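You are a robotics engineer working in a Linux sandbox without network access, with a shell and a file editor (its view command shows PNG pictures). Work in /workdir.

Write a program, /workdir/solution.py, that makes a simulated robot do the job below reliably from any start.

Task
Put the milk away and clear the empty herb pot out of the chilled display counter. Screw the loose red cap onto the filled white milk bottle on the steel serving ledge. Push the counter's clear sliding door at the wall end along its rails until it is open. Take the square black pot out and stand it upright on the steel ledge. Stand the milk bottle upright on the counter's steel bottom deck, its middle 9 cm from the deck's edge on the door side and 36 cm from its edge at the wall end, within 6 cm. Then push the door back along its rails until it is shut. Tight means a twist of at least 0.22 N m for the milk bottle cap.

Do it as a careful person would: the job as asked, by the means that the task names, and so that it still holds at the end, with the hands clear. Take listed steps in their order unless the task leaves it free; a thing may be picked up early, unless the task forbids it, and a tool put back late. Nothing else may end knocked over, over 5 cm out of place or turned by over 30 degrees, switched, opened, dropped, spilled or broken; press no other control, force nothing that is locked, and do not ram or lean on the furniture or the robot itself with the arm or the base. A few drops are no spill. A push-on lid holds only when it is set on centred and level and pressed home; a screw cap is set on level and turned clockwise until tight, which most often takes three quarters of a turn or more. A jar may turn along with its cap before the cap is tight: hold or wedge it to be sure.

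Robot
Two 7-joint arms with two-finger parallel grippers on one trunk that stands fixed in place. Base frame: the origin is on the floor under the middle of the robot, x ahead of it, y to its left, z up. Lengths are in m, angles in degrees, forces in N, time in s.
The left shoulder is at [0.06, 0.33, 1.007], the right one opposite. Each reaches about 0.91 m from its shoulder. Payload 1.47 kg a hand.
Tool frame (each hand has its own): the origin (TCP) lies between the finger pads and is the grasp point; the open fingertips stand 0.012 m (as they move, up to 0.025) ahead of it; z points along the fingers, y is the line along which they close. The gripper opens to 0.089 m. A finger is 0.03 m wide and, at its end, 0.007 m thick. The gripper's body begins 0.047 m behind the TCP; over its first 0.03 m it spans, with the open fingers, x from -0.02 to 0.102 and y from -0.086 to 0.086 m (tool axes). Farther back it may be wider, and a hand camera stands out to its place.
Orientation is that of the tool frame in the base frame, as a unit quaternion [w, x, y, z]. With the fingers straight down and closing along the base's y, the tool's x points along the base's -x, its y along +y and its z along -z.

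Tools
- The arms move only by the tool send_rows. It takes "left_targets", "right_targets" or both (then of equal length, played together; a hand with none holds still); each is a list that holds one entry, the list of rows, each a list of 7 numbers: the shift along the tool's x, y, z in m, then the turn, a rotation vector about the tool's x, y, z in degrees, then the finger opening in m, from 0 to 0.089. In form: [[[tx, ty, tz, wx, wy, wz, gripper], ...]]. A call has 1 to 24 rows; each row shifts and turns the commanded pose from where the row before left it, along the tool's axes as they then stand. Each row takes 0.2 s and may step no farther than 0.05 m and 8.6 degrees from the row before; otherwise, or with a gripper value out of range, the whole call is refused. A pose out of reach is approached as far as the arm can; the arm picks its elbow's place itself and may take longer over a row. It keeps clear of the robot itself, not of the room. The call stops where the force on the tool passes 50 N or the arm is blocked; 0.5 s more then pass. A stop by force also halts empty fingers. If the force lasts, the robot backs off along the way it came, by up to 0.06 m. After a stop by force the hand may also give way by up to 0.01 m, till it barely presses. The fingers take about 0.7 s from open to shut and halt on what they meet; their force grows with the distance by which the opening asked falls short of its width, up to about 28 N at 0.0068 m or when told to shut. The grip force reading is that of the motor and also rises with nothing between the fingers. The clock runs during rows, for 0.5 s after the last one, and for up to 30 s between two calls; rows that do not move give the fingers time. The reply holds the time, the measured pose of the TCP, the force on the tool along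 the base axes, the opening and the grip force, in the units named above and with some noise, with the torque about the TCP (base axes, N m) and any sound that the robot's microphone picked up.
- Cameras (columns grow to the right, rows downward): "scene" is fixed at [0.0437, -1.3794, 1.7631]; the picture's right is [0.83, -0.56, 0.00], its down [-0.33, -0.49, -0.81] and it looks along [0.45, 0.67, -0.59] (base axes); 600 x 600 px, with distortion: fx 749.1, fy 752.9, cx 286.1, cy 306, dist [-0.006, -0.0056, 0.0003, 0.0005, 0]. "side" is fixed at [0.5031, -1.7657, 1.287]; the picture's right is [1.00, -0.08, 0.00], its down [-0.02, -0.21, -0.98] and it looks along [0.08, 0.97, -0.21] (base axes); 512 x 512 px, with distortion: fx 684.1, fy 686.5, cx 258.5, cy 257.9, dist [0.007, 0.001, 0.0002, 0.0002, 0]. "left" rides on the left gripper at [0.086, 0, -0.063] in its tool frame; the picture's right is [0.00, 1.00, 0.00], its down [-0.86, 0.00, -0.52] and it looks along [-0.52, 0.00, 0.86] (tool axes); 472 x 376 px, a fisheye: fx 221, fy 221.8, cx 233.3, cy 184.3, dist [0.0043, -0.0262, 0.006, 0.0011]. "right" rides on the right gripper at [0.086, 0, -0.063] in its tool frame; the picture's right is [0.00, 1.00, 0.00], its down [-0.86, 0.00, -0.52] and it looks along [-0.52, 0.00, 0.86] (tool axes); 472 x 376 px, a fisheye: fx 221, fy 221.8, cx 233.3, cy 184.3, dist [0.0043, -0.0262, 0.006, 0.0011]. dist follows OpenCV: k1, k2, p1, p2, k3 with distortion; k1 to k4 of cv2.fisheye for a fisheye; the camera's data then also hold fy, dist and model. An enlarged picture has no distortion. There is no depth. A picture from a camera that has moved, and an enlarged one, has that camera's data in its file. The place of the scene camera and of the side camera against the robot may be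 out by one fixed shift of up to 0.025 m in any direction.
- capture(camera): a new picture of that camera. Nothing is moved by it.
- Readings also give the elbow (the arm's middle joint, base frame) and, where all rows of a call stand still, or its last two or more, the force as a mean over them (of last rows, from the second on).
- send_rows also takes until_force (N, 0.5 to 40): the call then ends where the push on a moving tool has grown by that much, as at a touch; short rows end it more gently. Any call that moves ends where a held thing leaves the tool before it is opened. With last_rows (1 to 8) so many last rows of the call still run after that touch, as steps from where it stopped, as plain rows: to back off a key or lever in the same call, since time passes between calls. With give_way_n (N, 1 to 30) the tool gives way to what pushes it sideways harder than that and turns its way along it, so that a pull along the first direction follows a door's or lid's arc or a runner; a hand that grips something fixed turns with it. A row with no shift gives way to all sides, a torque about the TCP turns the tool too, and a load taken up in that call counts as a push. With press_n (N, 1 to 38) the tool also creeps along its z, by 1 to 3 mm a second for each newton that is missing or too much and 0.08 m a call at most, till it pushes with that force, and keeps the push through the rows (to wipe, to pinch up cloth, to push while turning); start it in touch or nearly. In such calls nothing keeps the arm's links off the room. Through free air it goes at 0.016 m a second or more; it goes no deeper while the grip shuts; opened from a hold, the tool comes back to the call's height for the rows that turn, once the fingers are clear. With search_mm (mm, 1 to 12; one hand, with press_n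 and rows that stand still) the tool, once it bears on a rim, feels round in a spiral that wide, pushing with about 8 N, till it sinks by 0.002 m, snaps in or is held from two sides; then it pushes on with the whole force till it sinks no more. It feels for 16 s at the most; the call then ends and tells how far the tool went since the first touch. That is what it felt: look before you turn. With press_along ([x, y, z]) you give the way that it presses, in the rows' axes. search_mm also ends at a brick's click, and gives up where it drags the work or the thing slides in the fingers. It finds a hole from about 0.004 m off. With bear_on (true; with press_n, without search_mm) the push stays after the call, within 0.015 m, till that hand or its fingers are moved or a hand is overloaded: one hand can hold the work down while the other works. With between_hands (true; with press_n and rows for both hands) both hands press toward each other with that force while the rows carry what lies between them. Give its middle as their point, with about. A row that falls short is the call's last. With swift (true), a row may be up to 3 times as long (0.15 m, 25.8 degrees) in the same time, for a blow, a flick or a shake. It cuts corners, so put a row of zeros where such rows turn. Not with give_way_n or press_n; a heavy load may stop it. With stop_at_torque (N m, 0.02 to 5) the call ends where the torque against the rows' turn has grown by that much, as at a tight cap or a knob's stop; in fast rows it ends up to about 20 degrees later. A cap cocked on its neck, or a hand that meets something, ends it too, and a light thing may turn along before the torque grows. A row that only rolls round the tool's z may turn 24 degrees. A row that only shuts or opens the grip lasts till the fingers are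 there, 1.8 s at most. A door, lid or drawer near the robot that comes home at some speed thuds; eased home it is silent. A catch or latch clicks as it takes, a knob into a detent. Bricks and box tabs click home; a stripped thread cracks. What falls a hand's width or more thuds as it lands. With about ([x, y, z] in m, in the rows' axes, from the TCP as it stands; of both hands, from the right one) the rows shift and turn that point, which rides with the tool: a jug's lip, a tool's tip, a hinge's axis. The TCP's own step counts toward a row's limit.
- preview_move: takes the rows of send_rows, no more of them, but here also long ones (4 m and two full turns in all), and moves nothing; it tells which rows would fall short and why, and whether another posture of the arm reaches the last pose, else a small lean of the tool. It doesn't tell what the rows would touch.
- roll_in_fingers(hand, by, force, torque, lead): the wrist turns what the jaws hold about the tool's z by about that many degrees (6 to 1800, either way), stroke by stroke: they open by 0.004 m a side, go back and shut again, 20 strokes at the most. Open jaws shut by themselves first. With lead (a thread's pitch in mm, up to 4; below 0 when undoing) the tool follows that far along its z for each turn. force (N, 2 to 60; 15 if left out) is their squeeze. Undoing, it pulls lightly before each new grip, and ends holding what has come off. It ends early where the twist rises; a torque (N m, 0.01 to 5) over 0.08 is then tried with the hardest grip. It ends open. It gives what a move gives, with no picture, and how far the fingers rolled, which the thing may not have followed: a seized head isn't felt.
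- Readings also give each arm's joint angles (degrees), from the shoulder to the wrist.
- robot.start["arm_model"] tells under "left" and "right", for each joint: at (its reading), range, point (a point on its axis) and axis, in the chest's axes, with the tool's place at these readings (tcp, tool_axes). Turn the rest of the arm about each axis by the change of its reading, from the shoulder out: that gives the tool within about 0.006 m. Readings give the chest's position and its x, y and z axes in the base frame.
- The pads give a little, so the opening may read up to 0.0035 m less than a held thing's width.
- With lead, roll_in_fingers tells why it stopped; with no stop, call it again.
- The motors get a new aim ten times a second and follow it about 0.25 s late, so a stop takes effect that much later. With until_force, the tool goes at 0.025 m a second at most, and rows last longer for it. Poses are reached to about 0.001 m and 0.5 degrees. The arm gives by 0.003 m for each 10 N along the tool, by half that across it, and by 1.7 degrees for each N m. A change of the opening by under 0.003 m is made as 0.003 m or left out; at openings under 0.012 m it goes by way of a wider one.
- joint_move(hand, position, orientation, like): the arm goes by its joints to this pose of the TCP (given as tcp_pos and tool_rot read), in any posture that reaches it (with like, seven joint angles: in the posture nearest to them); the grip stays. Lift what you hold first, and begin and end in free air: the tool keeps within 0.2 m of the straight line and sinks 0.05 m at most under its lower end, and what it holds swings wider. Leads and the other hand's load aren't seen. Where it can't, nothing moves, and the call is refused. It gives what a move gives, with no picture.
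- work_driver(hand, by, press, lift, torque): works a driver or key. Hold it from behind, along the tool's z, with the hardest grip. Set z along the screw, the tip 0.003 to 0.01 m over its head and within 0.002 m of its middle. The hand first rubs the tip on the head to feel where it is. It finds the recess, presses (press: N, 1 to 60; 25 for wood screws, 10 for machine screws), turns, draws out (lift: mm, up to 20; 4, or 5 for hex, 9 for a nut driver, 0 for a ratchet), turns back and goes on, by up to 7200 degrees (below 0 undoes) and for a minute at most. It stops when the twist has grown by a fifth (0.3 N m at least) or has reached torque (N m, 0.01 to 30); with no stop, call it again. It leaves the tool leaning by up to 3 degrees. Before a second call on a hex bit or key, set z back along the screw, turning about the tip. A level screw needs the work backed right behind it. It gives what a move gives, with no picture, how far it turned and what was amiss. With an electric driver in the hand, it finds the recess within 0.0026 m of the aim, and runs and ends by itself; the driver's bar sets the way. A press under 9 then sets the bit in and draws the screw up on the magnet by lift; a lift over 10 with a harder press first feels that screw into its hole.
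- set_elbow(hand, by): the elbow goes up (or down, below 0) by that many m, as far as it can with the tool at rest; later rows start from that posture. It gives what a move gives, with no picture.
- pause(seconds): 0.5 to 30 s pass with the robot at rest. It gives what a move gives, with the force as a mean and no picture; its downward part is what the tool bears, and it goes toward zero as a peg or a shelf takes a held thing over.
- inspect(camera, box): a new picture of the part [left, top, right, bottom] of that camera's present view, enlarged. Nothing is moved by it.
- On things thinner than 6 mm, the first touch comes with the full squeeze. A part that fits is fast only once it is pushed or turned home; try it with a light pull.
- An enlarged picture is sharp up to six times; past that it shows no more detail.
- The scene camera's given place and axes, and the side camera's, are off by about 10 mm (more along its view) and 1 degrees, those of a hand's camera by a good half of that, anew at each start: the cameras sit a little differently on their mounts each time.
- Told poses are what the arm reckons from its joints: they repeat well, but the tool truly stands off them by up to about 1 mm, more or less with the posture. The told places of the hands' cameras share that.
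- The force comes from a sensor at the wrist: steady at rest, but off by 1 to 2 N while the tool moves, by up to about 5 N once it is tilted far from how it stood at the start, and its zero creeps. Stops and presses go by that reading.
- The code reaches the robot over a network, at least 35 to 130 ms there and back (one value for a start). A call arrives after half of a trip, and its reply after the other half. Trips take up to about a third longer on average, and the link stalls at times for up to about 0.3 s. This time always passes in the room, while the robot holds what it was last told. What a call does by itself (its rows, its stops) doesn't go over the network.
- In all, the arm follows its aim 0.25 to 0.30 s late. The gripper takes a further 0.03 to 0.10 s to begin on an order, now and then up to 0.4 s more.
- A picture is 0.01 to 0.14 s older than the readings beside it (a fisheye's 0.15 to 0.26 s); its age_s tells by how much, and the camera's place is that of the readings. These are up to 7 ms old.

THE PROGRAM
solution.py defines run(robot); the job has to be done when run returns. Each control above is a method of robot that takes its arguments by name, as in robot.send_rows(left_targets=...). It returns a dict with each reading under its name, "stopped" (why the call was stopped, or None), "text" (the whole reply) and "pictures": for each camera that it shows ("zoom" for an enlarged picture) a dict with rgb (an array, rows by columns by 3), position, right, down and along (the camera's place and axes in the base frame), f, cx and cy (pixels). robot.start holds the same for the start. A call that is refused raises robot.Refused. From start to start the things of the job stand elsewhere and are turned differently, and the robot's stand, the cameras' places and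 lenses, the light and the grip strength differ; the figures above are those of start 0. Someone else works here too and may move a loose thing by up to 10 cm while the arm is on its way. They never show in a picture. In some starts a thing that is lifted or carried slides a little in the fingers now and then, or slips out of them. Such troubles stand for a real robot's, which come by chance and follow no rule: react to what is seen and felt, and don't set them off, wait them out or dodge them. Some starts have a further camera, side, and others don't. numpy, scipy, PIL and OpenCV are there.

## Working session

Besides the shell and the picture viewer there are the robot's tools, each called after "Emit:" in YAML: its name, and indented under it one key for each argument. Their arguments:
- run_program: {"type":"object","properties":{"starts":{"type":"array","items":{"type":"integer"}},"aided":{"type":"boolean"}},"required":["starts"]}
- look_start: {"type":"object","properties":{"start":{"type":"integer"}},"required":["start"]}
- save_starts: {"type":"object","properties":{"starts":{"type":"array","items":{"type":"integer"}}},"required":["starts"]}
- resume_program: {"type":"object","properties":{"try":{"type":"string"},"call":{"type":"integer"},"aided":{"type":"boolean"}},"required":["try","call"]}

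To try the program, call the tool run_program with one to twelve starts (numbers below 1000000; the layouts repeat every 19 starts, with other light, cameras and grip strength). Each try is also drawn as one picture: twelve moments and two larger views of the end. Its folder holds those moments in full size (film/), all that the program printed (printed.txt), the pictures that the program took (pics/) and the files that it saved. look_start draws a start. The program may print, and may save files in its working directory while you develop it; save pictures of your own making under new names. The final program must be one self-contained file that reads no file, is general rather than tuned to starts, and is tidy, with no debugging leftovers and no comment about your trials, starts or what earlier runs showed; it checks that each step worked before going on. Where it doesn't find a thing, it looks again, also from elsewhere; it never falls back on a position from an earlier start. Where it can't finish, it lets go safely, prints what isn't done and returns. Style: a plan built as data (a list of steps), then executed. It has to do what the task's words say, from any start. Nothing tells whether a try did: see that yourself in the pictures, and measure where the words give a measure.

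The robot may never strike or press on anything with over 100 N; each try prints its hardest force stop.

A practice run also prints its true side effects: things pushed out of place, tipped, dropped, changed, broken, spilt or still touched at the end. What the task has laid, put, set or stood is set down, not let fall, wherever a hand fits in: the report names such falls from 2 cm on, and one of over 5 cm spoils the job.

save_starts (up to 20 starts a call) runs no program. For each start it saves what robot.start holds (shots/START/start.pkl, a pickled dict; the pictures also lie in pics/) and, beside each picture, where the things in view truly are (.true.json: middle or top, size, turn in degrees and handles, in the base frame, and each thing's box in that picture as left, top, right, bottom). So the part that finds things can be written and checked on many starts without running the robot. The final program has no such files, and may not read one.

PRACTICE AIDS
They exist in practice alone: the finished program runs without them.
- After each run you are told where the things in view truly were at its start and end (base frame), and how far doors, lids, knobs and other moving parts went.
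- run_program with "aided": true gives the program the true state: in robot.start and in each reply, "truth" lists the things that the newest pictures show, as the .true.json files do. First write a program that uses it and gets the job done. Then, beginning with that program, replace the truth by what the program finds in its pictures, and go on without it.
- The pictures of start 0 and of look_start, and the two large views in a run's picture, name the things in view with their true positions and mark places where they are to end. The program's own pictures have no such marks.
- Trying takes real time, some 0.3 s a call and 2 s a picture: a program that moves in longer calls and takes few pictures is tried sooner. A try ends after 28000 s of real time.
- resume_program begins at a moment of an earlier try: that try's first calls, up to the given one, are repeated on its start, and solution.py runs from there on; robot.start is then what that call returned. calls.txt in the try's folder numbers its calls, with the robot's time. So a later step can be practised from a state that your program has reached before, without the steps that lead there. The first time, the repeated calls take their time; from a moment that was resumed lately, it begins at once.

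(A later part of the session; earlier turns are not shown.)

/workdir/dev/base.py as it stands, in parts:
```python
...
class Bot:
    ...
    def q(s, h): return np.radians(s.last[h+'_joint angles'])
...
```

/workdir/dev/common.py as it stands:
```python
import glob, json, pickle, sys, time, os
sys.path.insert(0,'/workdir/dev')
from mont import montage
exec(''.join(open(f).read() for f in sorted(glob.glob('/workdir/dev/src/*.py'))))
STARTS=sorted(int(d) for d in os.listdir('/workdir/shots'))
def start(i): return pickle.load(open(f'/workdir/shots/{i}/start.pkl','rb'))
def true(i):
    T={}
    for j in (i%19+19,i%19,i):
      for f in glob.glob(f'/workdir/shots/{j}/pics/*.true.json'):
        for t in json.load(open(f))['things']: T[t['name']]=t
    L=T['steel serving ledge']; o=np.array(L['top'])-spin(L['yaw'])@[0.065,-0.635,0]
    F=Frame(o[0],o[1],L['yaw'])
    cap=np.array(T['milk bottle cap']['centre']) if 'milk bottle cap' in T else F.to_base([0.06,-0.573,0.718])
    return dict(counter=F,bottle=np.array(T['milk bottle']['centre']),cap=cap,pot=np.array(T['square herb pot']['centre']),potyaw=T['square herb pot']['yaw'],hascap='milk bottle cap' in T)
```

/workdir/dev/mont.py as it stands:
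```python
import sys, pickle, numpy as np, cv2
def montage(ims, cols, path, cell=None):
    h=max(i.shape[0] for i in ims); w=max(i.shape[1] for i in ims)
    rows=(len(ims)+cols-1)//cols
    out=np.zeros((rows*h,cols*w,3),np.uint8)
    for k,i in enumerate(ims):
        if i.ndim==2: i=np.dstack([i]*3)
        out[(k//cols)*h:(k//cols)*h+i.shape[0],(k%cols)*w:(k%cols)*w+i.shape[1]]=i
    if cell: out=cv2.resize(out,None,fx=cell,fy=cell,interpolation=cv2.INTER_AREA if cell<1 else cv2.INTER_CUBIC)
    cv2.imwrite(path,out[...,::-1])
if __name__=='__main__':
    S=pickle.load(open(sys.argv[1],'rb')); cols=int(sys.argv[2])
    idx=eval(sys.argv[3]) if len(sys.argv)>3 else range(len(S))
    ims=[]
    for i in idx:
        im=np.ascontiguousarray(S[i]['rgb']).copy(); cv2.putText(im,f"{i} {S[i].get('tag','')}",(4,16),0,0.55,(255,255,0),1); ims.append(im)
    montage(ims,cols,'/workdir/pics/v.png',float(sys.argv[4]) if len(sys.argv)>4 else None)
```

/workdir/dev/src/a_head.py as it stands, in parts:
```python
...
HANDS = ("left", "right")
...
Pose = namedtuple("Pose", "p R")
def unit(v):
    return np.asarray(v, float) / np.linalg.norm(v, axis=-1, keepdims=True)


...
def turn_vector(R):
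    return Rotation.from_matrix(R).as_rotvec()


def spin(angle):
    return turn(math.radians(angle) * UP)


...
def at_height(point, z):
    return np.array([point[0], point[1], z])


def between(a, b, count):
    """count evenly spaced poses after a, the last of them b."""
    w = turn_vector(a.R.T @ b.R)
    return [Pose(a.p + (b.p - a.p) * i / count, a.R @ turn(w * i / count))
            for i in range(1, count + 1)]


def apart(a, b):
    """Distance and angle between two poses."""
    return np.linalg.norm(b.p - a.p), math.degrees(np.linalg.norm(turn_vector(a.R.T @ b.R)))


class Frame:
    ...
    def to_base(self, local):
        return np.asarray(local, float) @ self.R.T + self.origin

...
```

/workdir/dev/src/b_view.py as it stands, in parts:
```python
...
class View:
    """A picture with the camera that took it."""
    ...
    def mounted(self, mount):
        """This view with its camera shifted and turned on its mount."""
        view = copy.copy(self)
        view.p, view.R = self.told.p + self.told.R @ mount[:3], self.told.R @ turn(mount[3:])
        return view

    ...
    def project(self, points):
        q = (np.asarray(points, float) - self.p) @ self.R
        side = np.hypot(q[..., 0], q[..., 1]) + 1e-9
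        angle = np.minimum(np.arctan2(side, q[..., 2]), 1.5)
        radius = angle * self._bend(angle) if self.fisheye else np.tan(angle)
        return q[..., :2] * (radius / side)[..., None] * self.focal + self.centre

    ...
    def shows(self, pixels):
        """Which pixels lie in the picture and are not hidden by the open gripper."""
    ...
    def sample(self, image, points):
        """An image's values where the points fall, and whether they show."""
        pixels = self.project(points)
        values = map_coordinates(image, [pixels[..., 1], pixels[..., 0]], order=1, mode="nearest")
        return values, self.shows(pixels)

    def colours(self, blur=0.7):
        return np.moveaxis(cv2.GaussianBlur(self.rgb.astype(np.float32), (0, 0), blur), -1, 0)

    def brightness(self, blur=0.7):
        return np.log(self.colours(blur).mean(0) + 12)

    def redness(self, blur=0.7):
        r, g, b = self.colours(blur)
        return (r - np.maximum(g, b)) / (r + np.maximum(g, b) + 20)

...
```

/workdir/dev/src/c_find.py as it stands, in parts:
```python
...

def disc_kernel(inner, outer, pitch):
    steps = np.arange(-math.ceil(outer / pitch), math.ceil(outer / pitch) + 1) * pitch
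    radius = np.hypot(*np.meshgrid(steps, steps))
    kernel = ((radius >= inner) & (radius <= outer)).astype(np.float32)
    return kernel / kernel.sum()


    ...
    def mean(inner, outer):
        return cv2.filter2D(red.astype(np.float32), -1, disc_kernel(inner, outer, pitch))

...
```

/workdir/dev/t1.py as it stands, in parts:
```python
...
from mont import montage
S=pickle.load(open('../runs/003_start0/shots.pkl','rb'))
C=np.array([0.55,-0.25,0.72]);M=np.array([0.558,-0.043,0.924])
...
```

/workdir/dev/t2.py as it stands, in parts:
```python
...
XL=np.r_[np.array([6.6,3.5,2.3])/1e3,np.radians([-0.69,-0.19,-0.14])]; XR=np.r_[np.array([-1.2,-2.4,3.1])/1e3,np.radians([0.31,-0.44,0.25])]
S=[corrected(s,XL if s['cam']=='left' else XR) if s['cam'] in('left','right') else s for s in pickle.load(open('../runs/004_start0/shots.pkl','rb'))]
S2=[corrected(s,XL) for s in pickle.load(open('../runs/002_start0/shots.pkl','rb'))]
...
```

```bash
cd /workdir/dev; python3 - <<'E'
s=open('src/c_find.py').read()
s=s[:s.index('def disc_kernel')]
s+='''def hoops(levels, corner=None):
    """Vertices of level circles, or rounded squares, given as (height, half width)."""
    angle = np.radians(np.arange(3.75, 360, 7.5))
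    ring = np.column_stack([np.cos(angle), np.sin(angle)])
    return np.vstack([
        np.column_stack([ring * half if corner is None else ring * corner + np.sign(ring) * (half - corner),
                         np.full(len(ring), height)])
        for height, half in levels])


# profile: (height, radius) of the whole thing, and tone: what sets it off, for spotting it.
# vertices and edge_tone: the part whose outline is measured; share: how much of it must show.
Kind = namedtuple("Kind", "name profile tone vertices edge_tone share square")

BOTTLE_PROFILE = [(0.0, BOTTLE_RADIUS), (0.155, BOTTLE_RADIUS), (0.21, 0.019), (BOTTLE_HEIGHT, 0.018)]
COLLAR = [(COLLAR_HEIGHT - 0.001, COLLAR_RADIUS), (COLLAR_HEIGHT + 0.001, COLLAR_RADIUS)]
CAP_LEVELS = [(0.001, CAP_RADIUS), (CAP_HEIGHT - 0.001, CAP_RADIUS), (CAP_HEIGHT, CAP_RADIUS - 0.001)]
POT_LEVELS = [(0.0, POT_HALF_FOOT), (POT_HEIGHT, POT_HALF_TOP)]


def red_tone(view, blur):
    return view.redness(blur) / 0.25


def white_tone(view, blur):
    return np.log(view.colours(blur)[0] + 12) / 0.7


def black_tone(view, blur):
    return -view.brightness(blur) / 0.6


CAP = Kind("cap", CAP_LEVELS, red_tone, hoops(CAP_LEVELS), red_tone, 0.65, False)
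OPEN_BOTTLE = Kind("bottle", BOTTLE_PROFILE, white_tone, hoops(COLLAR), red_tone, 0.35, False)
CAPPED_BOTTLE = OPEN_BOTTLE._replace(share=0.6, vertices=hoops(
    COLLAR + [(h + TIGHT_CAP_HEIGHT - CAP_HEIGHT / 2, r) for h, r in CAP_LEVELS]))
POT = Kind("pot", [(h, r + 0.003) for h, r in POT_LEVELS], black_tone,
           hoops(POT_LEVELS, POT_CORNER), black_tone, 0.55, True)

# A thing as last seen: the middle of its foot and its turn about the upright.
Thing = namedtuple("Thing", "kind foot yaw")


def vertices(thing):
    return thing.kind.vertices @ spin(thing.yaw).T + thing.foot


def spot(views, kind, feet):
    """The places, of a grid of feet, where the thing's outline shows best."""
    heights, radii = np.array(kind.profile).T
    half_circle = np.radians(np.arange(-60, 61, 30))
    side = np.linspace(heights[0], heights[-1], 8)
    angle = np.concatenate([half_circle, half_circle + np.pi, np.repeat([np.pi / 2, -np.pi / 2], 8)])
    height = np.concatenate([np.repeat([heights[-1], heights[0]], 5), side, side])
    radius = np.interp(height, heights, radii)
    total = np.zeros(feet.shape[:2])
    for view in views:
        image = kind.tone(view, 0.8)
        away = np.arctan2(feet[..., 1] - view.p[1], feet[..., 0] - view.p[0])[..., None] + angle
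        outward = np.stack([np.cos(away), np.sin(away), 0 * away], -1)
        axis = feet[:, :, None] + height[:, None] * UP
        (inner, seen), (outer, also) = (view.sample(image, axis + outward * (radius + d)[:, None])
                                        for d in (-0.007, 0.007))
        contrast = np.tanh(inner - outer) * (seen & also)
        score = contrast.mean(-1) - 0.5 * np.abs(contrast[..., 10:18].mean(-1) - contrast[..., 18:].mean(-1))
        total += maximum_filter(score, 3 if len(views) > 1 else 1)
    total = cv2.GaussianBlur(total / len(views), (0, 0), 0.8)
    peaks = np.argwhere((total == maximum_filter(total, 9)) & (total > 0.08))
    peaks = sorted(peaks, key=lambda k: -total[k[0], k[1]])[:3]
    return [Thing(kind, feet[i, j], 0.0) for i, j in peaks]


Edges = namedtuple("Edges", "pixels normals scale")
OUTLINE_POINTS = 90


def trace(view, image, points, reach):
    """Edges in the picture that lie within reach of the outline of these points."""
    scale = np.linalg.norm(points.mean(0) - view.p) / view.focal[0]
    hull = cv2.convexHull(view.project(points).astype(np.float32))[:, 0].astype(float)
    sides = np.roll(hull, -1, 0) - hull
    lengths = np.linalg.norm(sides, axis=1)
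    ends = np.cumsum(lengths)
    walk = (np.arange(OUTLINE_POINTS) + 0.5) * ends[-1] / OUTLINE_POINTS
    k = np.searchsorted(ends, walk)
    base = hull[k] + sides[k] * (1 - (ends[k] - walk) / lengths[k])[:, None]
    normals = unit(sides[k] @ [[0, -1], [1, 0]])
    normals *= np.sign(np.sum(normals * (base - hull.mean(0)), 1))[:, None]
    span = max(reach / scale, 3) + 2
    steps = np.arange(-span, span, 0.25)
    probes = base[:, None] + steps[:, None] * normals[:, None]
    values = map_coordinates(image, [probes[..., 1], probes[..., 0]], order=1, mode="nearest")
    drop = values[:, :-16] - values[:, 16:]
    best = np.argmax(drop * (1 - 0.3 * np.abs(steps[8:-8]) / span), 1)
    rows = np.arange(OUTLINE_POINTS)
    window = values[rows[:, None], best[:, None] + np.arange(17)]
    slope = np.maximum(-np.diff(window), 0) + 1e-9
    offset = steps[best] + slope @ (np.arange(16) * 0.25 + 0.125) / slope.sum(1)
    pixels = base + offset[:, None] * normals
    keep = (drop[rows, best] > 0.3) & view.shows(pixels)
    return Edges(pixels[keep], normals[keep], scale)


def misfit(view, points, edges):
    """How far, in millimetres, each edge lies outside the outline of these points."""
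    support = (view.project(points) @ edges.normals.T).max(0)
    return (np.sum(edges.pixels * edges.normals, 1) - support) * edges.scale * 1000


def fit_outline(view, image, shape, start, reach):
    """Fit shape(parameters) to the picture; gives parameters, the matched share and the edges."""
    x = np.array(start, float)
    for span in (reach, reach / 2, reach / 4, 0.003, 0.002):
        edges = trace(view, image, shape(x), span)
        if len(edges.pixels) < 12:
            return x, 0.0, edges
        x = least_squares(lambda y: misfit(view, shape(y), edges), x, loss="cauchy",
                          f_scale=span * 200, x_scale="jac", max_nfev=15).x
    good = np.abs(misfit(view, shape(x), edges)) < max(0.8, 1500 * edges.scale)
    return x, good.sum() / OUTLINE_POINTS, Edges(edges.pixels[good], edges.normals[good], edges.scale)


def measure(view, guess, reach=0.015, free_height=False):
    """The thing's exact place from an enlarged picture and its edges there, or None."""
    kind = guess.kind
    image = kind.edge_tone(view, 1.0)

    def placed(x):
        return Thing(kind, guess.foot + [x[0], x[1], x[2] if free_height else 0.0],
                     guess.yaw + x[-1] if kind.square else 0.0)

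    fits = [fit_outline(view, image, lambda x: vertices(placed(x)),
                        [0.0] * (2 + free_height) + [yaw] * kind.square, reach)
            for yaw in ((0.0, 30.0, -30.0) if kind.square else (0.0,))]
    x, share, edges = max(fits, key=lambda f: f[1])
    LOG("measure", kind.name, round(share, 2))
    return (placed(x), edges) if share >= kind.share else None


def calibrate(sightings, mounts):
    """The hand cameras' mounts from sightings (view, thing's number, thing, edges)."""
    things = {number: thing for _, number, thing, _ in sightings}
    slot = {number: 12 + 2 * i for i, number in enumerate(things)}
    likely = np.tile(np.repeat([0.006, 0.012], 3), 2)

    def errors(x):
        return [misfit(view.mounted(x[:6] if view.hand == "left" else x[6:12]),
                       vertices(things[n]) + [x[slot[n]], x[slot[n] + 1], 0.0], edges)
                for view, n, _, edges in sightings]

    def residuals(x):
        return np.concatenate([e / math.sqrt(len(e) / 4) for e in errors(x)] + [0.4 * x[:12] / likely])

    start = np.concatenate([mounts["left"], mounts["right"], np.zeros(2 * len(things))])
    x = least_squares(residuals, start, x_scale=0.01).x
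    return {"left": x[:6], "right": x[6:12]}, [np.sqrt(np.mean(e * e)) for e in errors(x)]


'''
open('src/c_find.py','w').write(s)
E
echo 'def LOG(*a):
    if VERBOSE: print(*a)
VERBOSE=False

' > src/a_log.py
cat > t5.py <<'E'
from common import *
def feet(F,xr,yr,z,p=0.005):
    x,y=np.meshgrid(np.arange(*xr,p),np.arange(*yr,p)); return F.to_base(np.stack([x,y,x*0+z],-1))
for i in STARTS:
    T=true(i); F=T['counter']; s=start(i); t=time.time()
    V=[View(s['pictures'][h],h) for h in HANDS]
    o=f"{i} "
    for n,K in (('cap',CAP),('bottle',OPEN_BOTTLE)):
        o+=' | '+n
        for v in (V,V[:1],V[1:]):
            o+=' ['+','.join(f"{np.linalg.norm(c.foot[:2]-T[n][:2])*1000:.0f}" for c in spot(v,K,feet(F,(-0.02,0.16),(-1.27,0),0.71)))+']'
    print(o,f'{time.time()-t:.1f}')
E
python3 t5.py
cat > t6.py <<'E'
from common import *
import common
common.VERBOSE=True
XL=np.r_[np.array([6.6,3.5,2.3])/1e3,np.radians([-0.69,-0.19,-0.14])]; XR=np.r_[np.array([-1.2,-2.4,3.1])/1e3,np.radians([0.31,-0.44,0.25])]
S=pickle.load(open('../runs/004_start0/shots.pkl','rb'))
V=[View(S[i],S[i]['cam']).mounted(XL if S[i]['cam']=='left' else XR) for i in (7,9,11,13,15,21)]
x=np.array([0.849,0.043,-123,0.034,0.027,0.011,0.15])
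def shape(x): return hoops([(0,x[4]),(x[6],x[3])],x[5])@spin(x[2]).T+[x[0],x[1],0.68]
for r in (0.006,0.003,0.002):
    E=[trace(v,black_tone(v,1.0),shape(x),r) for v in V]
    x=least_squares(lambda x:np.concatenate([misfit(v,shape(x),e) for v,e in zip(V,E)]),x,loss='cauchy',f_scale=0.5,x_scale='jac').x
    print(x.round(4))
for v in V:
    m=measure(v,Thing(POT,np.array([0.855,0.05,0.68]),0.0))
    if m: print(m[0].foot.round(4),round((m[0].yaw+123+45)%90-45,1))
S=pickle.load(open('../runs/003_start0/shots.pkl','rb')); sg=[]
for s in S:
    if s['tag'] in('cap','mouth'):
        v=View(s,s['cam']); m=measure(v,Thing(CAP,np.array([0.555,-0.255,0.71]),0) if s['tag']=='cap' else Thing(OPEN_BOTTLE,np.array([0.555,-0.04,0.71]),0),0.02,True)
        print(m[0].foot.round(4)); sg.append((v,s['tag'],m[0]._replace(foot=at_height(m[0].foot,0.71)),m[1]))
M,e=calibrate(sg,{h:np.zeros(6) for h in HANDS}); print({h:(M[h]*np.repeat([1000,57.3],3)).round(2) for h in HANDS},np.round(e,2))
E
python3 t6.py | paste -sd' '
```

```text
0  | cap [5,216] [15] [6,209] | bottle [96,37,258] [101,84,369] [517,261,28] 1.2
1  | cap [6,135] [9] [3] | bottle [13,58,24] [144,261,78] [13,23,53] 1.2
2  | cap [3] [3] [3] | bottle [34,60,3] [60,122,130] [10,88,335] 1.3
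3  | cap [3] [6] [3] | bottle [18,145,48] [51,97,73] [22,150,311] 1.3
4  | cap [2,173] [3,173] [7,214] | bottle [12,72,226] [126,57,137] [5,225,78] 1.2
5  | cap [6,198,245] [13,198,249] [2,170] | bottle [171,82,313] [160,184,267] [78,266,312] 1.3
6  | cap [9] [13] [9] | bottle [38,98,152] [102,157,123] [30,13,63] 1.2
7  | cap [6] [12] [13] | bottle [14,40,346] [149,49,345] [5,40,112] 1.2
8  | cap [2,178] [6,178] [5] | bottle [115,100,111] [100,153,124] [20,70,106] 1.2
9  | cap [2,228] [3,204] [238,5] | bottle [15,271,112] [59,472,105] [4,59,305] 1.2
10  | cap [8,92] [98,10] [14] | bottle [38,14,72] [85,231,162] [10,38,289] 1.3
11  | cap [3] [10] [10,233] | bottle [160,158,13] [163,80,147] [24,314,263] 1.2
12  | cap [5] [18] [3] | bottle [53,9,130] [122,56,157] [13,28,185] 1.3
13  | cap [9,119,59] [59] [9,121] | bottle [430,57,32] [430] [62,32,25] 1.2
14  | cap [2] [9,118] [12] | bottle [13,157,107] [16,161,42] [13,207,30] 1.3
15  | cap [2,132] [3,132] [5] | bottle [24,17,229] [156,148,146] [22,17,129] 1.3
16  | cap [12,188] [9] [188,17] | bottle [16,47,87] [86,94,127] [13,48,21] 1.2
17  | cap [9] [16] [2] | bottle [219,54,40] [46,119,169] [214,6,68] 1.3
18  | cap [13] [18] [7] | bottle [4,62,37] [179,257,92] [6,28,62] 1.3
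19  | cap [3,197] [8] [2,204] | bottle [89,157,45] [89,138,106] [45,153,154] 1.1
20  | cap [6] [13] [12] | bottle [58,187,15] [125,139,212] [40,9,58] 1.2
21  | cap [7,179] [2] [7] | bottle [12,30,58] [63,120,129] [12,133,116] 1.3
22  | cap [5] [3] [10,223] | bottle [17,255,132] [132,34,72] [255,7,263] 1.2
23  | cap [9,169,233] [10,174] [13,223] | bottle [121,23,260] [97,52,271] [120,21,31] 1.3
24  | cap [5] [5] [10] | bottle [178,131,68] [136,113,75] [286,236,283] 1.3
25  | cap [2] [13] [6] | bottle [8,23,57] [53,61,86] [6,50,83] 1.2
26  | cap [2,153] [5,184] [6] | bottle [52,184,123] [190,366,72] [47,52,27] 1.3
27  | cap [10,166] [12,164] [10] | bottle [5,47,124] [165,131,106] [1,41,293] 1.3
28  | cap [2,238] [2,209] [243,5] | bottle [129,245,305] [78,255,100] [311,140,235] 1.1
29  | cap [3,92] [97,6] [6,133] | bottle [25,129,69] [137,68,709] [10,22,61] 1.2
30  | cap [6,158] [6,86] [3,158] | bottle [30,65,288] [141,132,67] [3,81,198] 1.2
31  | cap [3] [2] [3] | bottle [5,33,170] [145,15,86] [2,33,175] 1.1
32  | cap [6,108,65] [65] [6,109] | bottle [140,157,221] [301,226,306] [139,148,141] 1.1
33  | cap [3,114] [9] [9] | bottle [33,12,171] [149,55,71] [10,28,177] 1.2
34  | cap [6] [6] [6] | bottle [37,4,181] [128,39,98] [6,37,82] 1.2
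35  | cap [5,205] [9,100] [211,2] | bottle [41,245,181] [142,90,119] [5,38,48] 1.1
36  | cap [5] [6] [5] | bottle [2,214,166] [177,166,51] [10,209,54] 1.4
37  | cap [3] [2] [6] | bottle [64,56,146] [64,287,195] [15,45,204] 1.3
51  | cap [6,113,59] [59] [10,113] | bottle [6,46,179] [255] [10,31,178] 1.3
[ 8.478000e-01  4.350000e-02 -1.257593e+02  2.990000e-02  2.530000e-02   8.600000e-03  1.504000e-01] [ 8.491000e-01  4.370000e-02 -1.260575e+02  3.000000e-02  2.670000e-02   8.600000e-03  1.502000e-01] [ 8.491000e-01  4.350000e-02 -1.248822e+02  2.960000e-02  2.710000e-02   7.700000e-03  1.501000e-01] measure pot 0.69 [0.8469 0.0422 0.68  ] -2.8 measure pot 0.79 [0.8464 0.0435 0.68  ] 2.6 measure pot 0.58 [0.8418 0.0454 0.68  ] 25.6 measure pot 0.93 [0.8485 0.0439 0.68  ] 0.1 measure pot 0.64 [0.8444 0.0427 0.68  ] 3.8 measure pot 0.78 [0.8468 0.0448 0.68  ] 2.2 measure cap 0.93 [ 0.5417 -0.2561  0.7064] measure bottle 0.61 [ 0.5511 -0.0489  0.71  ] measure cap 0.87 [ 0.5552 -0.2597  0.7075] measure bottle 0.62 [ 0.5637 -0.0503  0.7093] measure cap 0.93 [ 0.5582 -0.2456  0.7083] measure bottle 0.59 [ 0.5642 -0.0369  0.7096] measure cap 0.88 [ 0.5543 -0.2471  0.7131] measure bottle 0.62 [ 0.5587 -0.0411  0.7155] measure cap 0.92 [ 0.5549 -0.253   0.7155] measure bottle 0.63 [ 0.5602 -0.0445  0.7146] measure cap 0.9 [ 0.5487 -0.2543  0.713 ] measure bottle 0.6 [ 0.5565 -0.0459  0.7139] {'left': array([ 6.35,  3.96,  1.96, -0.6 , -0.1 , -0.26]), 'right': array([-1.29, -2.17,  2.72,  0.33, -0.38,  0.15])} [0.25 0.33 0.25 0.15 0.29 0.35 0.17 0.45 0.16 0.13 0.33 0.41]
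```

```bash
cd /workdir/dev; sed -i 's/^POT_HEIGHT, POT_HALF_TOP.*/POT_HEIGHT, POT_HALF_TOP, POT_HALF_FOOT, POT_CORNER = 0.15, 0.030, 0.027, 0.008/' src/a_head.py
cat > src/d_arm.py <<'E'
# --------------------------------------------------------------------------- arms

class Arm:
    """One arm's kinematics, for many postures (rows of joint angles in radians) at once."""

    USEFUL = np.radians([[-170, -95, -170, 8, -170, -90, -170], [170, 95, 170, 165, 170, 125, 170]])

    def __init__(self, model, chest):
        self.rest = np.radians(model["at"])
        limits = np.radians(model["range"]).T
        self.low, self.high = np.maximum(limits[0], self.USEFUL[0]), np.minimum(limits[1], self.USEFUL[1])
        self.points = np.array(model["point"]) @ chest.R.T + chest.p
        self.axes = unit(np.array(model["axis"]) @ chest.R.T)
        self.cross = np.cross(np.eye(3), self.axes[:, None])
        self.tool = Pose(chest.R @ model["tcp"] + chest.p,
                         chest.R @ Rotation.from_matrix(np.array(model["tool_axes"]).T).as_matrix())
        self.shoulder = self.points[0]

    def forward(self, postures):
        """Tool poses, and the joints' points and axes."""
        count = len(postures)
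        R, t = np.tile(np.eye(3), (count, 1, 1)), np.zeros((count, 3))
        points, axes = np.empty((2, count, 7, 3))
        for i, K in enumerate(self.cross):
            points[:, i], axes[:, i] = R @ self.points[i] + t, R @ self.axes[i]
            angle = (postures[:, i] - self.rest[i])[:, None, None]
            R = R @ (np.eye(3) + np.sin(angle) * K + (1 - np.cos(angle)) * (K @ K))
            t = points[:, i] - R @ self.points[i]
        return Pose(R @ self.tool.p + t, R @ self.tool.R), points, axes

    def solve(self, targets, postures, rounds=8, pull=0.0):
        """Postures near the given ones that reach the targets, and which of them do."""
        middle = (self.low + self.high) / 2
        for i in range(rounds + 1):
            tool, points, axes = self.forward(postures)
            error = np.hstack([targets.p - tool.p,
                               0.3 * turn_vector(targets.R @ tool.R.transpose(0, 2, 1))])
            reached = np.linalg.norm(error, axis=1) < 1e-3
            if i == rounds or (reached.all() and not pull):
                return postures, reached
            J = np.concatenate([np.cross(axes, tool.p[:, None] - points), 0.3 * axes], 2).transpose(0, 2, 1)
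            drift = pull * (i < rounds - 6) * ((middle - postures) / (self.high - middle)) ** 5
            error = error - (J @ drift[..., None])[..., 0]
            step = drift + (J.transpose(0, 2, 1) @ np.linalg.solve(
                J @ J.transpose(0, 2, 1) + 2e-4 * np.eye(6), error[..., None]))[..., 0]
            step /= np.maximum(1, np.abs(step).max(1, keepdims=True) / 0.4)
            postures = np.clip(postures + step, self.low, self.high)


E
cat > t7.py <<'E'
from common import *
import re
s=start(0); ch=Pose(np.array(s['chest position']),np.array(s['chest axes']).T)
A={h:Arm(s['arm_model'][h],ch) for h in HANDS}
for h in HANDS: A[h].low[:]=np.radians(np.array(s['arm_model'][h]['range']).T[0]); A[h].high[:]=np.radians(np.array(s['arm_model'][h]['range']).T[1])
for run in ('002_start0','003_start0','004_start0'):
  last={}
  for l in open(f'../runs/{run}/printed.txt'):
    m=re.match(r't=\S+ (J )?(left|right) ->.* q (\[.*?\])',l)
    if not m: continue
    h=m[2]; q=np.radians(eval(m[3]))[None]
    if h in last and not m[1]:
        a=A[h].forward(last[h])[0]; b,P,_=A[h].forward(q); a=Pose(a.p[0],a.R[0]); b=Pose(b.p[0],b.R[0]); Q=last[h]
        if apart(a,b)[0]>0.03 or apart(a,b)[1]>10:
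            for p in between(a,b,25): Q,ok=A[h].solve(Pose(p.p[None],p.R[None]),Q)
            P2=A[h].forward(Q)[1]
            print(h[0],np.degrees(q[0]).round().astype(int),'dq',np.degrees(q[0]-Q[0]).round().astype(int),'elbow',((P-P2)[0,3]*100).round().astype(int),'wrist',round(np.linalg.norm((P-P2)[0,5])*100))
    last[h]=q
E
python3 t7.py
```

```text
l [-50 -57  79 156  -6 -14  66] dq [ 0  0  0  0 -1  0  1] elbow [0 0 0] wrist 0
l [-110  -22   91  153  -47  -65   36] dq [ 0 -1  0  0  0  0  0] elbow [0 0 0] wrist 0
l [-96 -60 134 145  38 -62  40] dq [0 0 0 0 0 0 0] elbow [0 0 0] wrist 0
l [-60 -70  73 123  31  40  39] dq [  4  12   3   2 -16  -7  10] elbow [-1  2  6] wrist 1
l [ 46  42  -6  39   4 100 -48] dq [-1  0  2  0 -1  0  0] elbow [0 0 0] wrist 0
l [ 56  37 -22  59  13  87  37] dq [ 1  0 -1  0  1  0  0] elbow [0 0 0] wrist 0
l [ 48  35  -9  60   5  86 -49] dq [ 1  0 -1  0  1  0  0] elbow [0 0 0] wrist 0
l [  47  -47  -20  122  -15  104 -151] dq [1 0 0 0 0 0 0] elbow [0 0 0] wrist 0
r [  88   20  -73   94   18   81 -167] dq [0 0 0 0 0 0 0] elbow [0 0 0] wrist 0
r [ 91  33 -89  88  33  92 -87] dq [ 0 -1  1  0 -1  0  0] elbow [0 0 0] wrist 0
r [  92   53 -100   95   52   95   -9] dq [0 1 0 0 1 1 0] elbow [0 0 0] wrist 0
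r [ 93  36 -89  97  36  84 -90] dq [ 0 -1  0  0 -1  0  0] elbow [0 0 0] wrist 0
r [  83  -48  -58  118  -39   91 -145] dq [-82 -66 110  -3 -43  15  30] elbow [  6 -22  -8] wrist 5
l [  52   33  -27  149  159   89 -166] dq [ 5  1 -4  0  1  1  2] elbow [-1 -1  0] wrist 0
l [  53   43  -21  126  165   76 -163] dq [-1  0  1  0  0  0  0] elbow [0 0 0] wrist 0
r [ 125  -50 -107  118  -58   60 -132] dq [ 0 -1  0  0  0  0  0] elbow [0 0 0] wrist 0
r [ 129  -56 -116  117  -66   55 -129] dq [0 0 0 0 0 0 0] elbow [0 0 0] wrist 0
r [ 116  -41  -86  107  -42   80 -140] dq [0 0 0 0 0 0 0] elbow [0 0 0] wrist 0
r [ 158  -44 -104   87  -44   83 -124] dq [ 0  0  1  0 -1  0  0] elbow [0 0 0] wrist 0
r [ 175  -27 -130   74  -20   88  174] dq [0 0 0 0 0 0 0] elbow [0 0 0] wrist 0
l [  51   33  -26  149  158   89 -167] dq [-1  0  1  0  0  0  0] elbow [0 0 0] wrist 0
l [  51  -19  -35  155  135   46 -161] dq [ 1  0 -1  0  0  0  0] elbow [0 0 0] wrist 0
r [ 139   20 -149  112   10   85  119] dq [-3  0  2  0  1  0 -1] elbow [0 0 0] wrist 0
l [ 16  25 -21 120 -34 -29  32] dq [0 0 0 0 0 0 0] elbow [0 0 0] wrist 0
l [ 28  27 -22 118 -24 -27  27] dq [ 0  0  1  0  1  0 -1] elbow [0 0 0] wrist 0
l [ 26  31 -12 110 -30 -24  28] dq [-1  0  1  0  1  0 -1] elbow [0 0 0] wrist 0
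l [ 24  35  -5 102 -33 -19  29] dq [ 0  0  0  0  1  0 -1] elbow [0 0 0] wrist 0
l [ 23  19  -5 118 -36 -19  28] dq [0 0 0 0 0 0 0] elbow [0 0 0] wrist 0
l [ 22 -20  -8 155  16 -17 -16] dq [ 1  0  0  0  2  0 -2] elbow [0 0 0] wrist 0
r [ 93  41 -74 109 112  21 -78] dq [-82  47 101  -1 -63  25  97] elbow [-5 21 -7] wrist 29
r [ 78  56 -65  93 119  24 -76] dq [0 0 0 0 0 0 0] elbow [0 0 0] wrist 0
r [ 73  49 -74 111 126  31 -89] dq [0 0 0 0 0 0 0] elbow [0 0 0] wrist 0
r [ 69  48 -75 113 127  37 -92] dq [ 0  1 -1  0  0  1  0] elbow [0 0 0] wrist 0
r [ 87  38 -90 126 122  34 -96] dq [ 0 -1  0  0  0 -1  0] elbow [0 0 0] wrist 0
r [ 113   40 -129  146  106   61 -105] dq [-1  1  0  0  0  1  0] elbow [0 0 0] wrist 0
l [  8 -11  25 148  45 -48 -24] dq [-2  0  2  0  0  0  1] elbow [0 0 0] wrist 0
l [ 20  22  38 115  87 -68 -53] dq [0 0 0 0 0 0 0] elbow [0 0 0] wrist 0
l [ 24  55  -4 131  16 -95   4] dq [ 13  -1 -14   1   5   0  12] elbow [-2 -5  0] wrist 2
l [ 47  67  -1  90  78 -84 -22] dq [ 10  -1 -12   1   9   8   3] elbow [-3 -3  0] wrist 0
l [ 58  34 -12 119 111 -88 -28] dq [ 15   1 -17  -1   5   7  -3] elbow [-3 -3  0] wrist 0
l [ 88  22 -69  87 141 -95 -81] dq [ 18   8 -27  -1   9   0  -8] elbow [-2 -3 -1] wrist 1
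l [106 -62 -82 140  20 -14 -81] dq [ 0  0 -1  0 -3  0  2] elbow [0 0 0] wrist 0
```

```bash
cd /workdir && ls -la . dev dev/src runs && wc -l dev/src/*.py
```

```text
.:
total 44
drwxr-xr-x  7 agent agent 4096 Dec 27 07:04 .
drwxr-xr-x 22 root  root  4096 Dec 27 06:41 ..
drwxr-xr-x  3 agent agent 4096 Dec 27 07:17 dev
drwxr-xr-x  2 agent agent 4096 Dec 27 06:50 pics
drwxr-xr-x  5 agent agent 4096 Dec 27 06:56 runs
drwxr-xr-x 41 agent agent 4096 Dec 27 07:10 shots
-rw-r--r--  1 agent agent 9543 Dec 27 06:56 solution.py
drwxr-xr-x  3 agent agent 4096 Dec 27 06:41 start0

dev:
total 80
drwxr-xr-x 3 agent agent 4096 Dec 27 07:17 .
drwxr-xr-x 7 agent agent 4096 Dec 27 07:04 ..
-rw-r--r-- 1 agent agent 6843 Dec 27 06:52 base.py
-rw-r--r-- 1 agent agent 3189 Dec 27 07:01 cal.py
-rw-r--r-- 1 agent agent  917 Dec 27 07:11 common.py
-rw-r--r-- 1 agent agent 1231 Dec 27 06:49 e1.py
-rw-r--r-- 1 agent agent 2201 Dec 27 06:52 e2.py
-rw-r--r-- 1 agent agent 2700 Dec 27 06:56 e3.py
-rw-r--r-- 1 agent agent  944 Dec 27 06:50 mont.py
drwxr-xr-x 2 agent agent 4096 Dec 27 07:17 src
-rw-r--r-- 1 agent agent 1630 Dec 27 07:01 t1.py
-rw-r--r-- 1 agent agent 2381 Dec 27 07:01 t2.py
-rw-r--r-- 1 agent agent 1702 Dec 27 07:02 t3.py
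-rw-r--r-- 1 agent agent  860 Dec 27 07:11 t4.py
-rw-r--r-- 1 agent agent  566 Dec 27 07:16 t5.py
-rw-r--r-- 1 agent agent 1393 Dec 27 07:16 t6.py
-rw-r--r-- 1 agent agent 1074 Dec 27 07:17 t7.py
-rw-r--r-- 1 agent agent  280 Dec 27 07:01 x0.npy
-rw-r--r-- 1 agent agent  176 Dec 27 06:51 x0left.npy

dev/src:
total 36
drwxr-xr-x 2 agent agent  4096 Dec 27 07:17 .
drwxr-xr-x 3 agent agent  4096 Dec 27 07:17 ..
-rw-r--r-- 1 agent agent  3422 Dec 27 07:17 a_head.py
-rw-r--r-- 1 agent agent    55 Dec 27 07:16 a_log.py
-rw-r--r-- 1 agent agent  3189 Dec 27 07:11 b_view.py
-rw-r--r-- 1 agent agent 11050 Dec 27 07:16 c_find.py
-rw-r--r-- 1 agent agent  2711 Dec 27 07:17 d_arm.py

runs:
total 20
drwxr-xr-x 5 agent agent 4096 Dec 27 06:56 .
drwxr-xr-x 7 agent agent 4096 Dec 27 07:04 ..
drwxr-xr-x 4 agent agent 4096 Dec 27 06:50 002_start0
drwxr-xr-x 4 agent agent 4096 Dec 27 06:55 003_start0
drwxr-xr-x 4 agent agent 4096 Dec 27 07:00 004_start0
  110 dev/src/a_head.py
    5 dev/src/a_log.py
   72 dev/src/b_view.py
  229 dev/src/c_find.py
   49 dev/src/d_arm.py
  465 total
```

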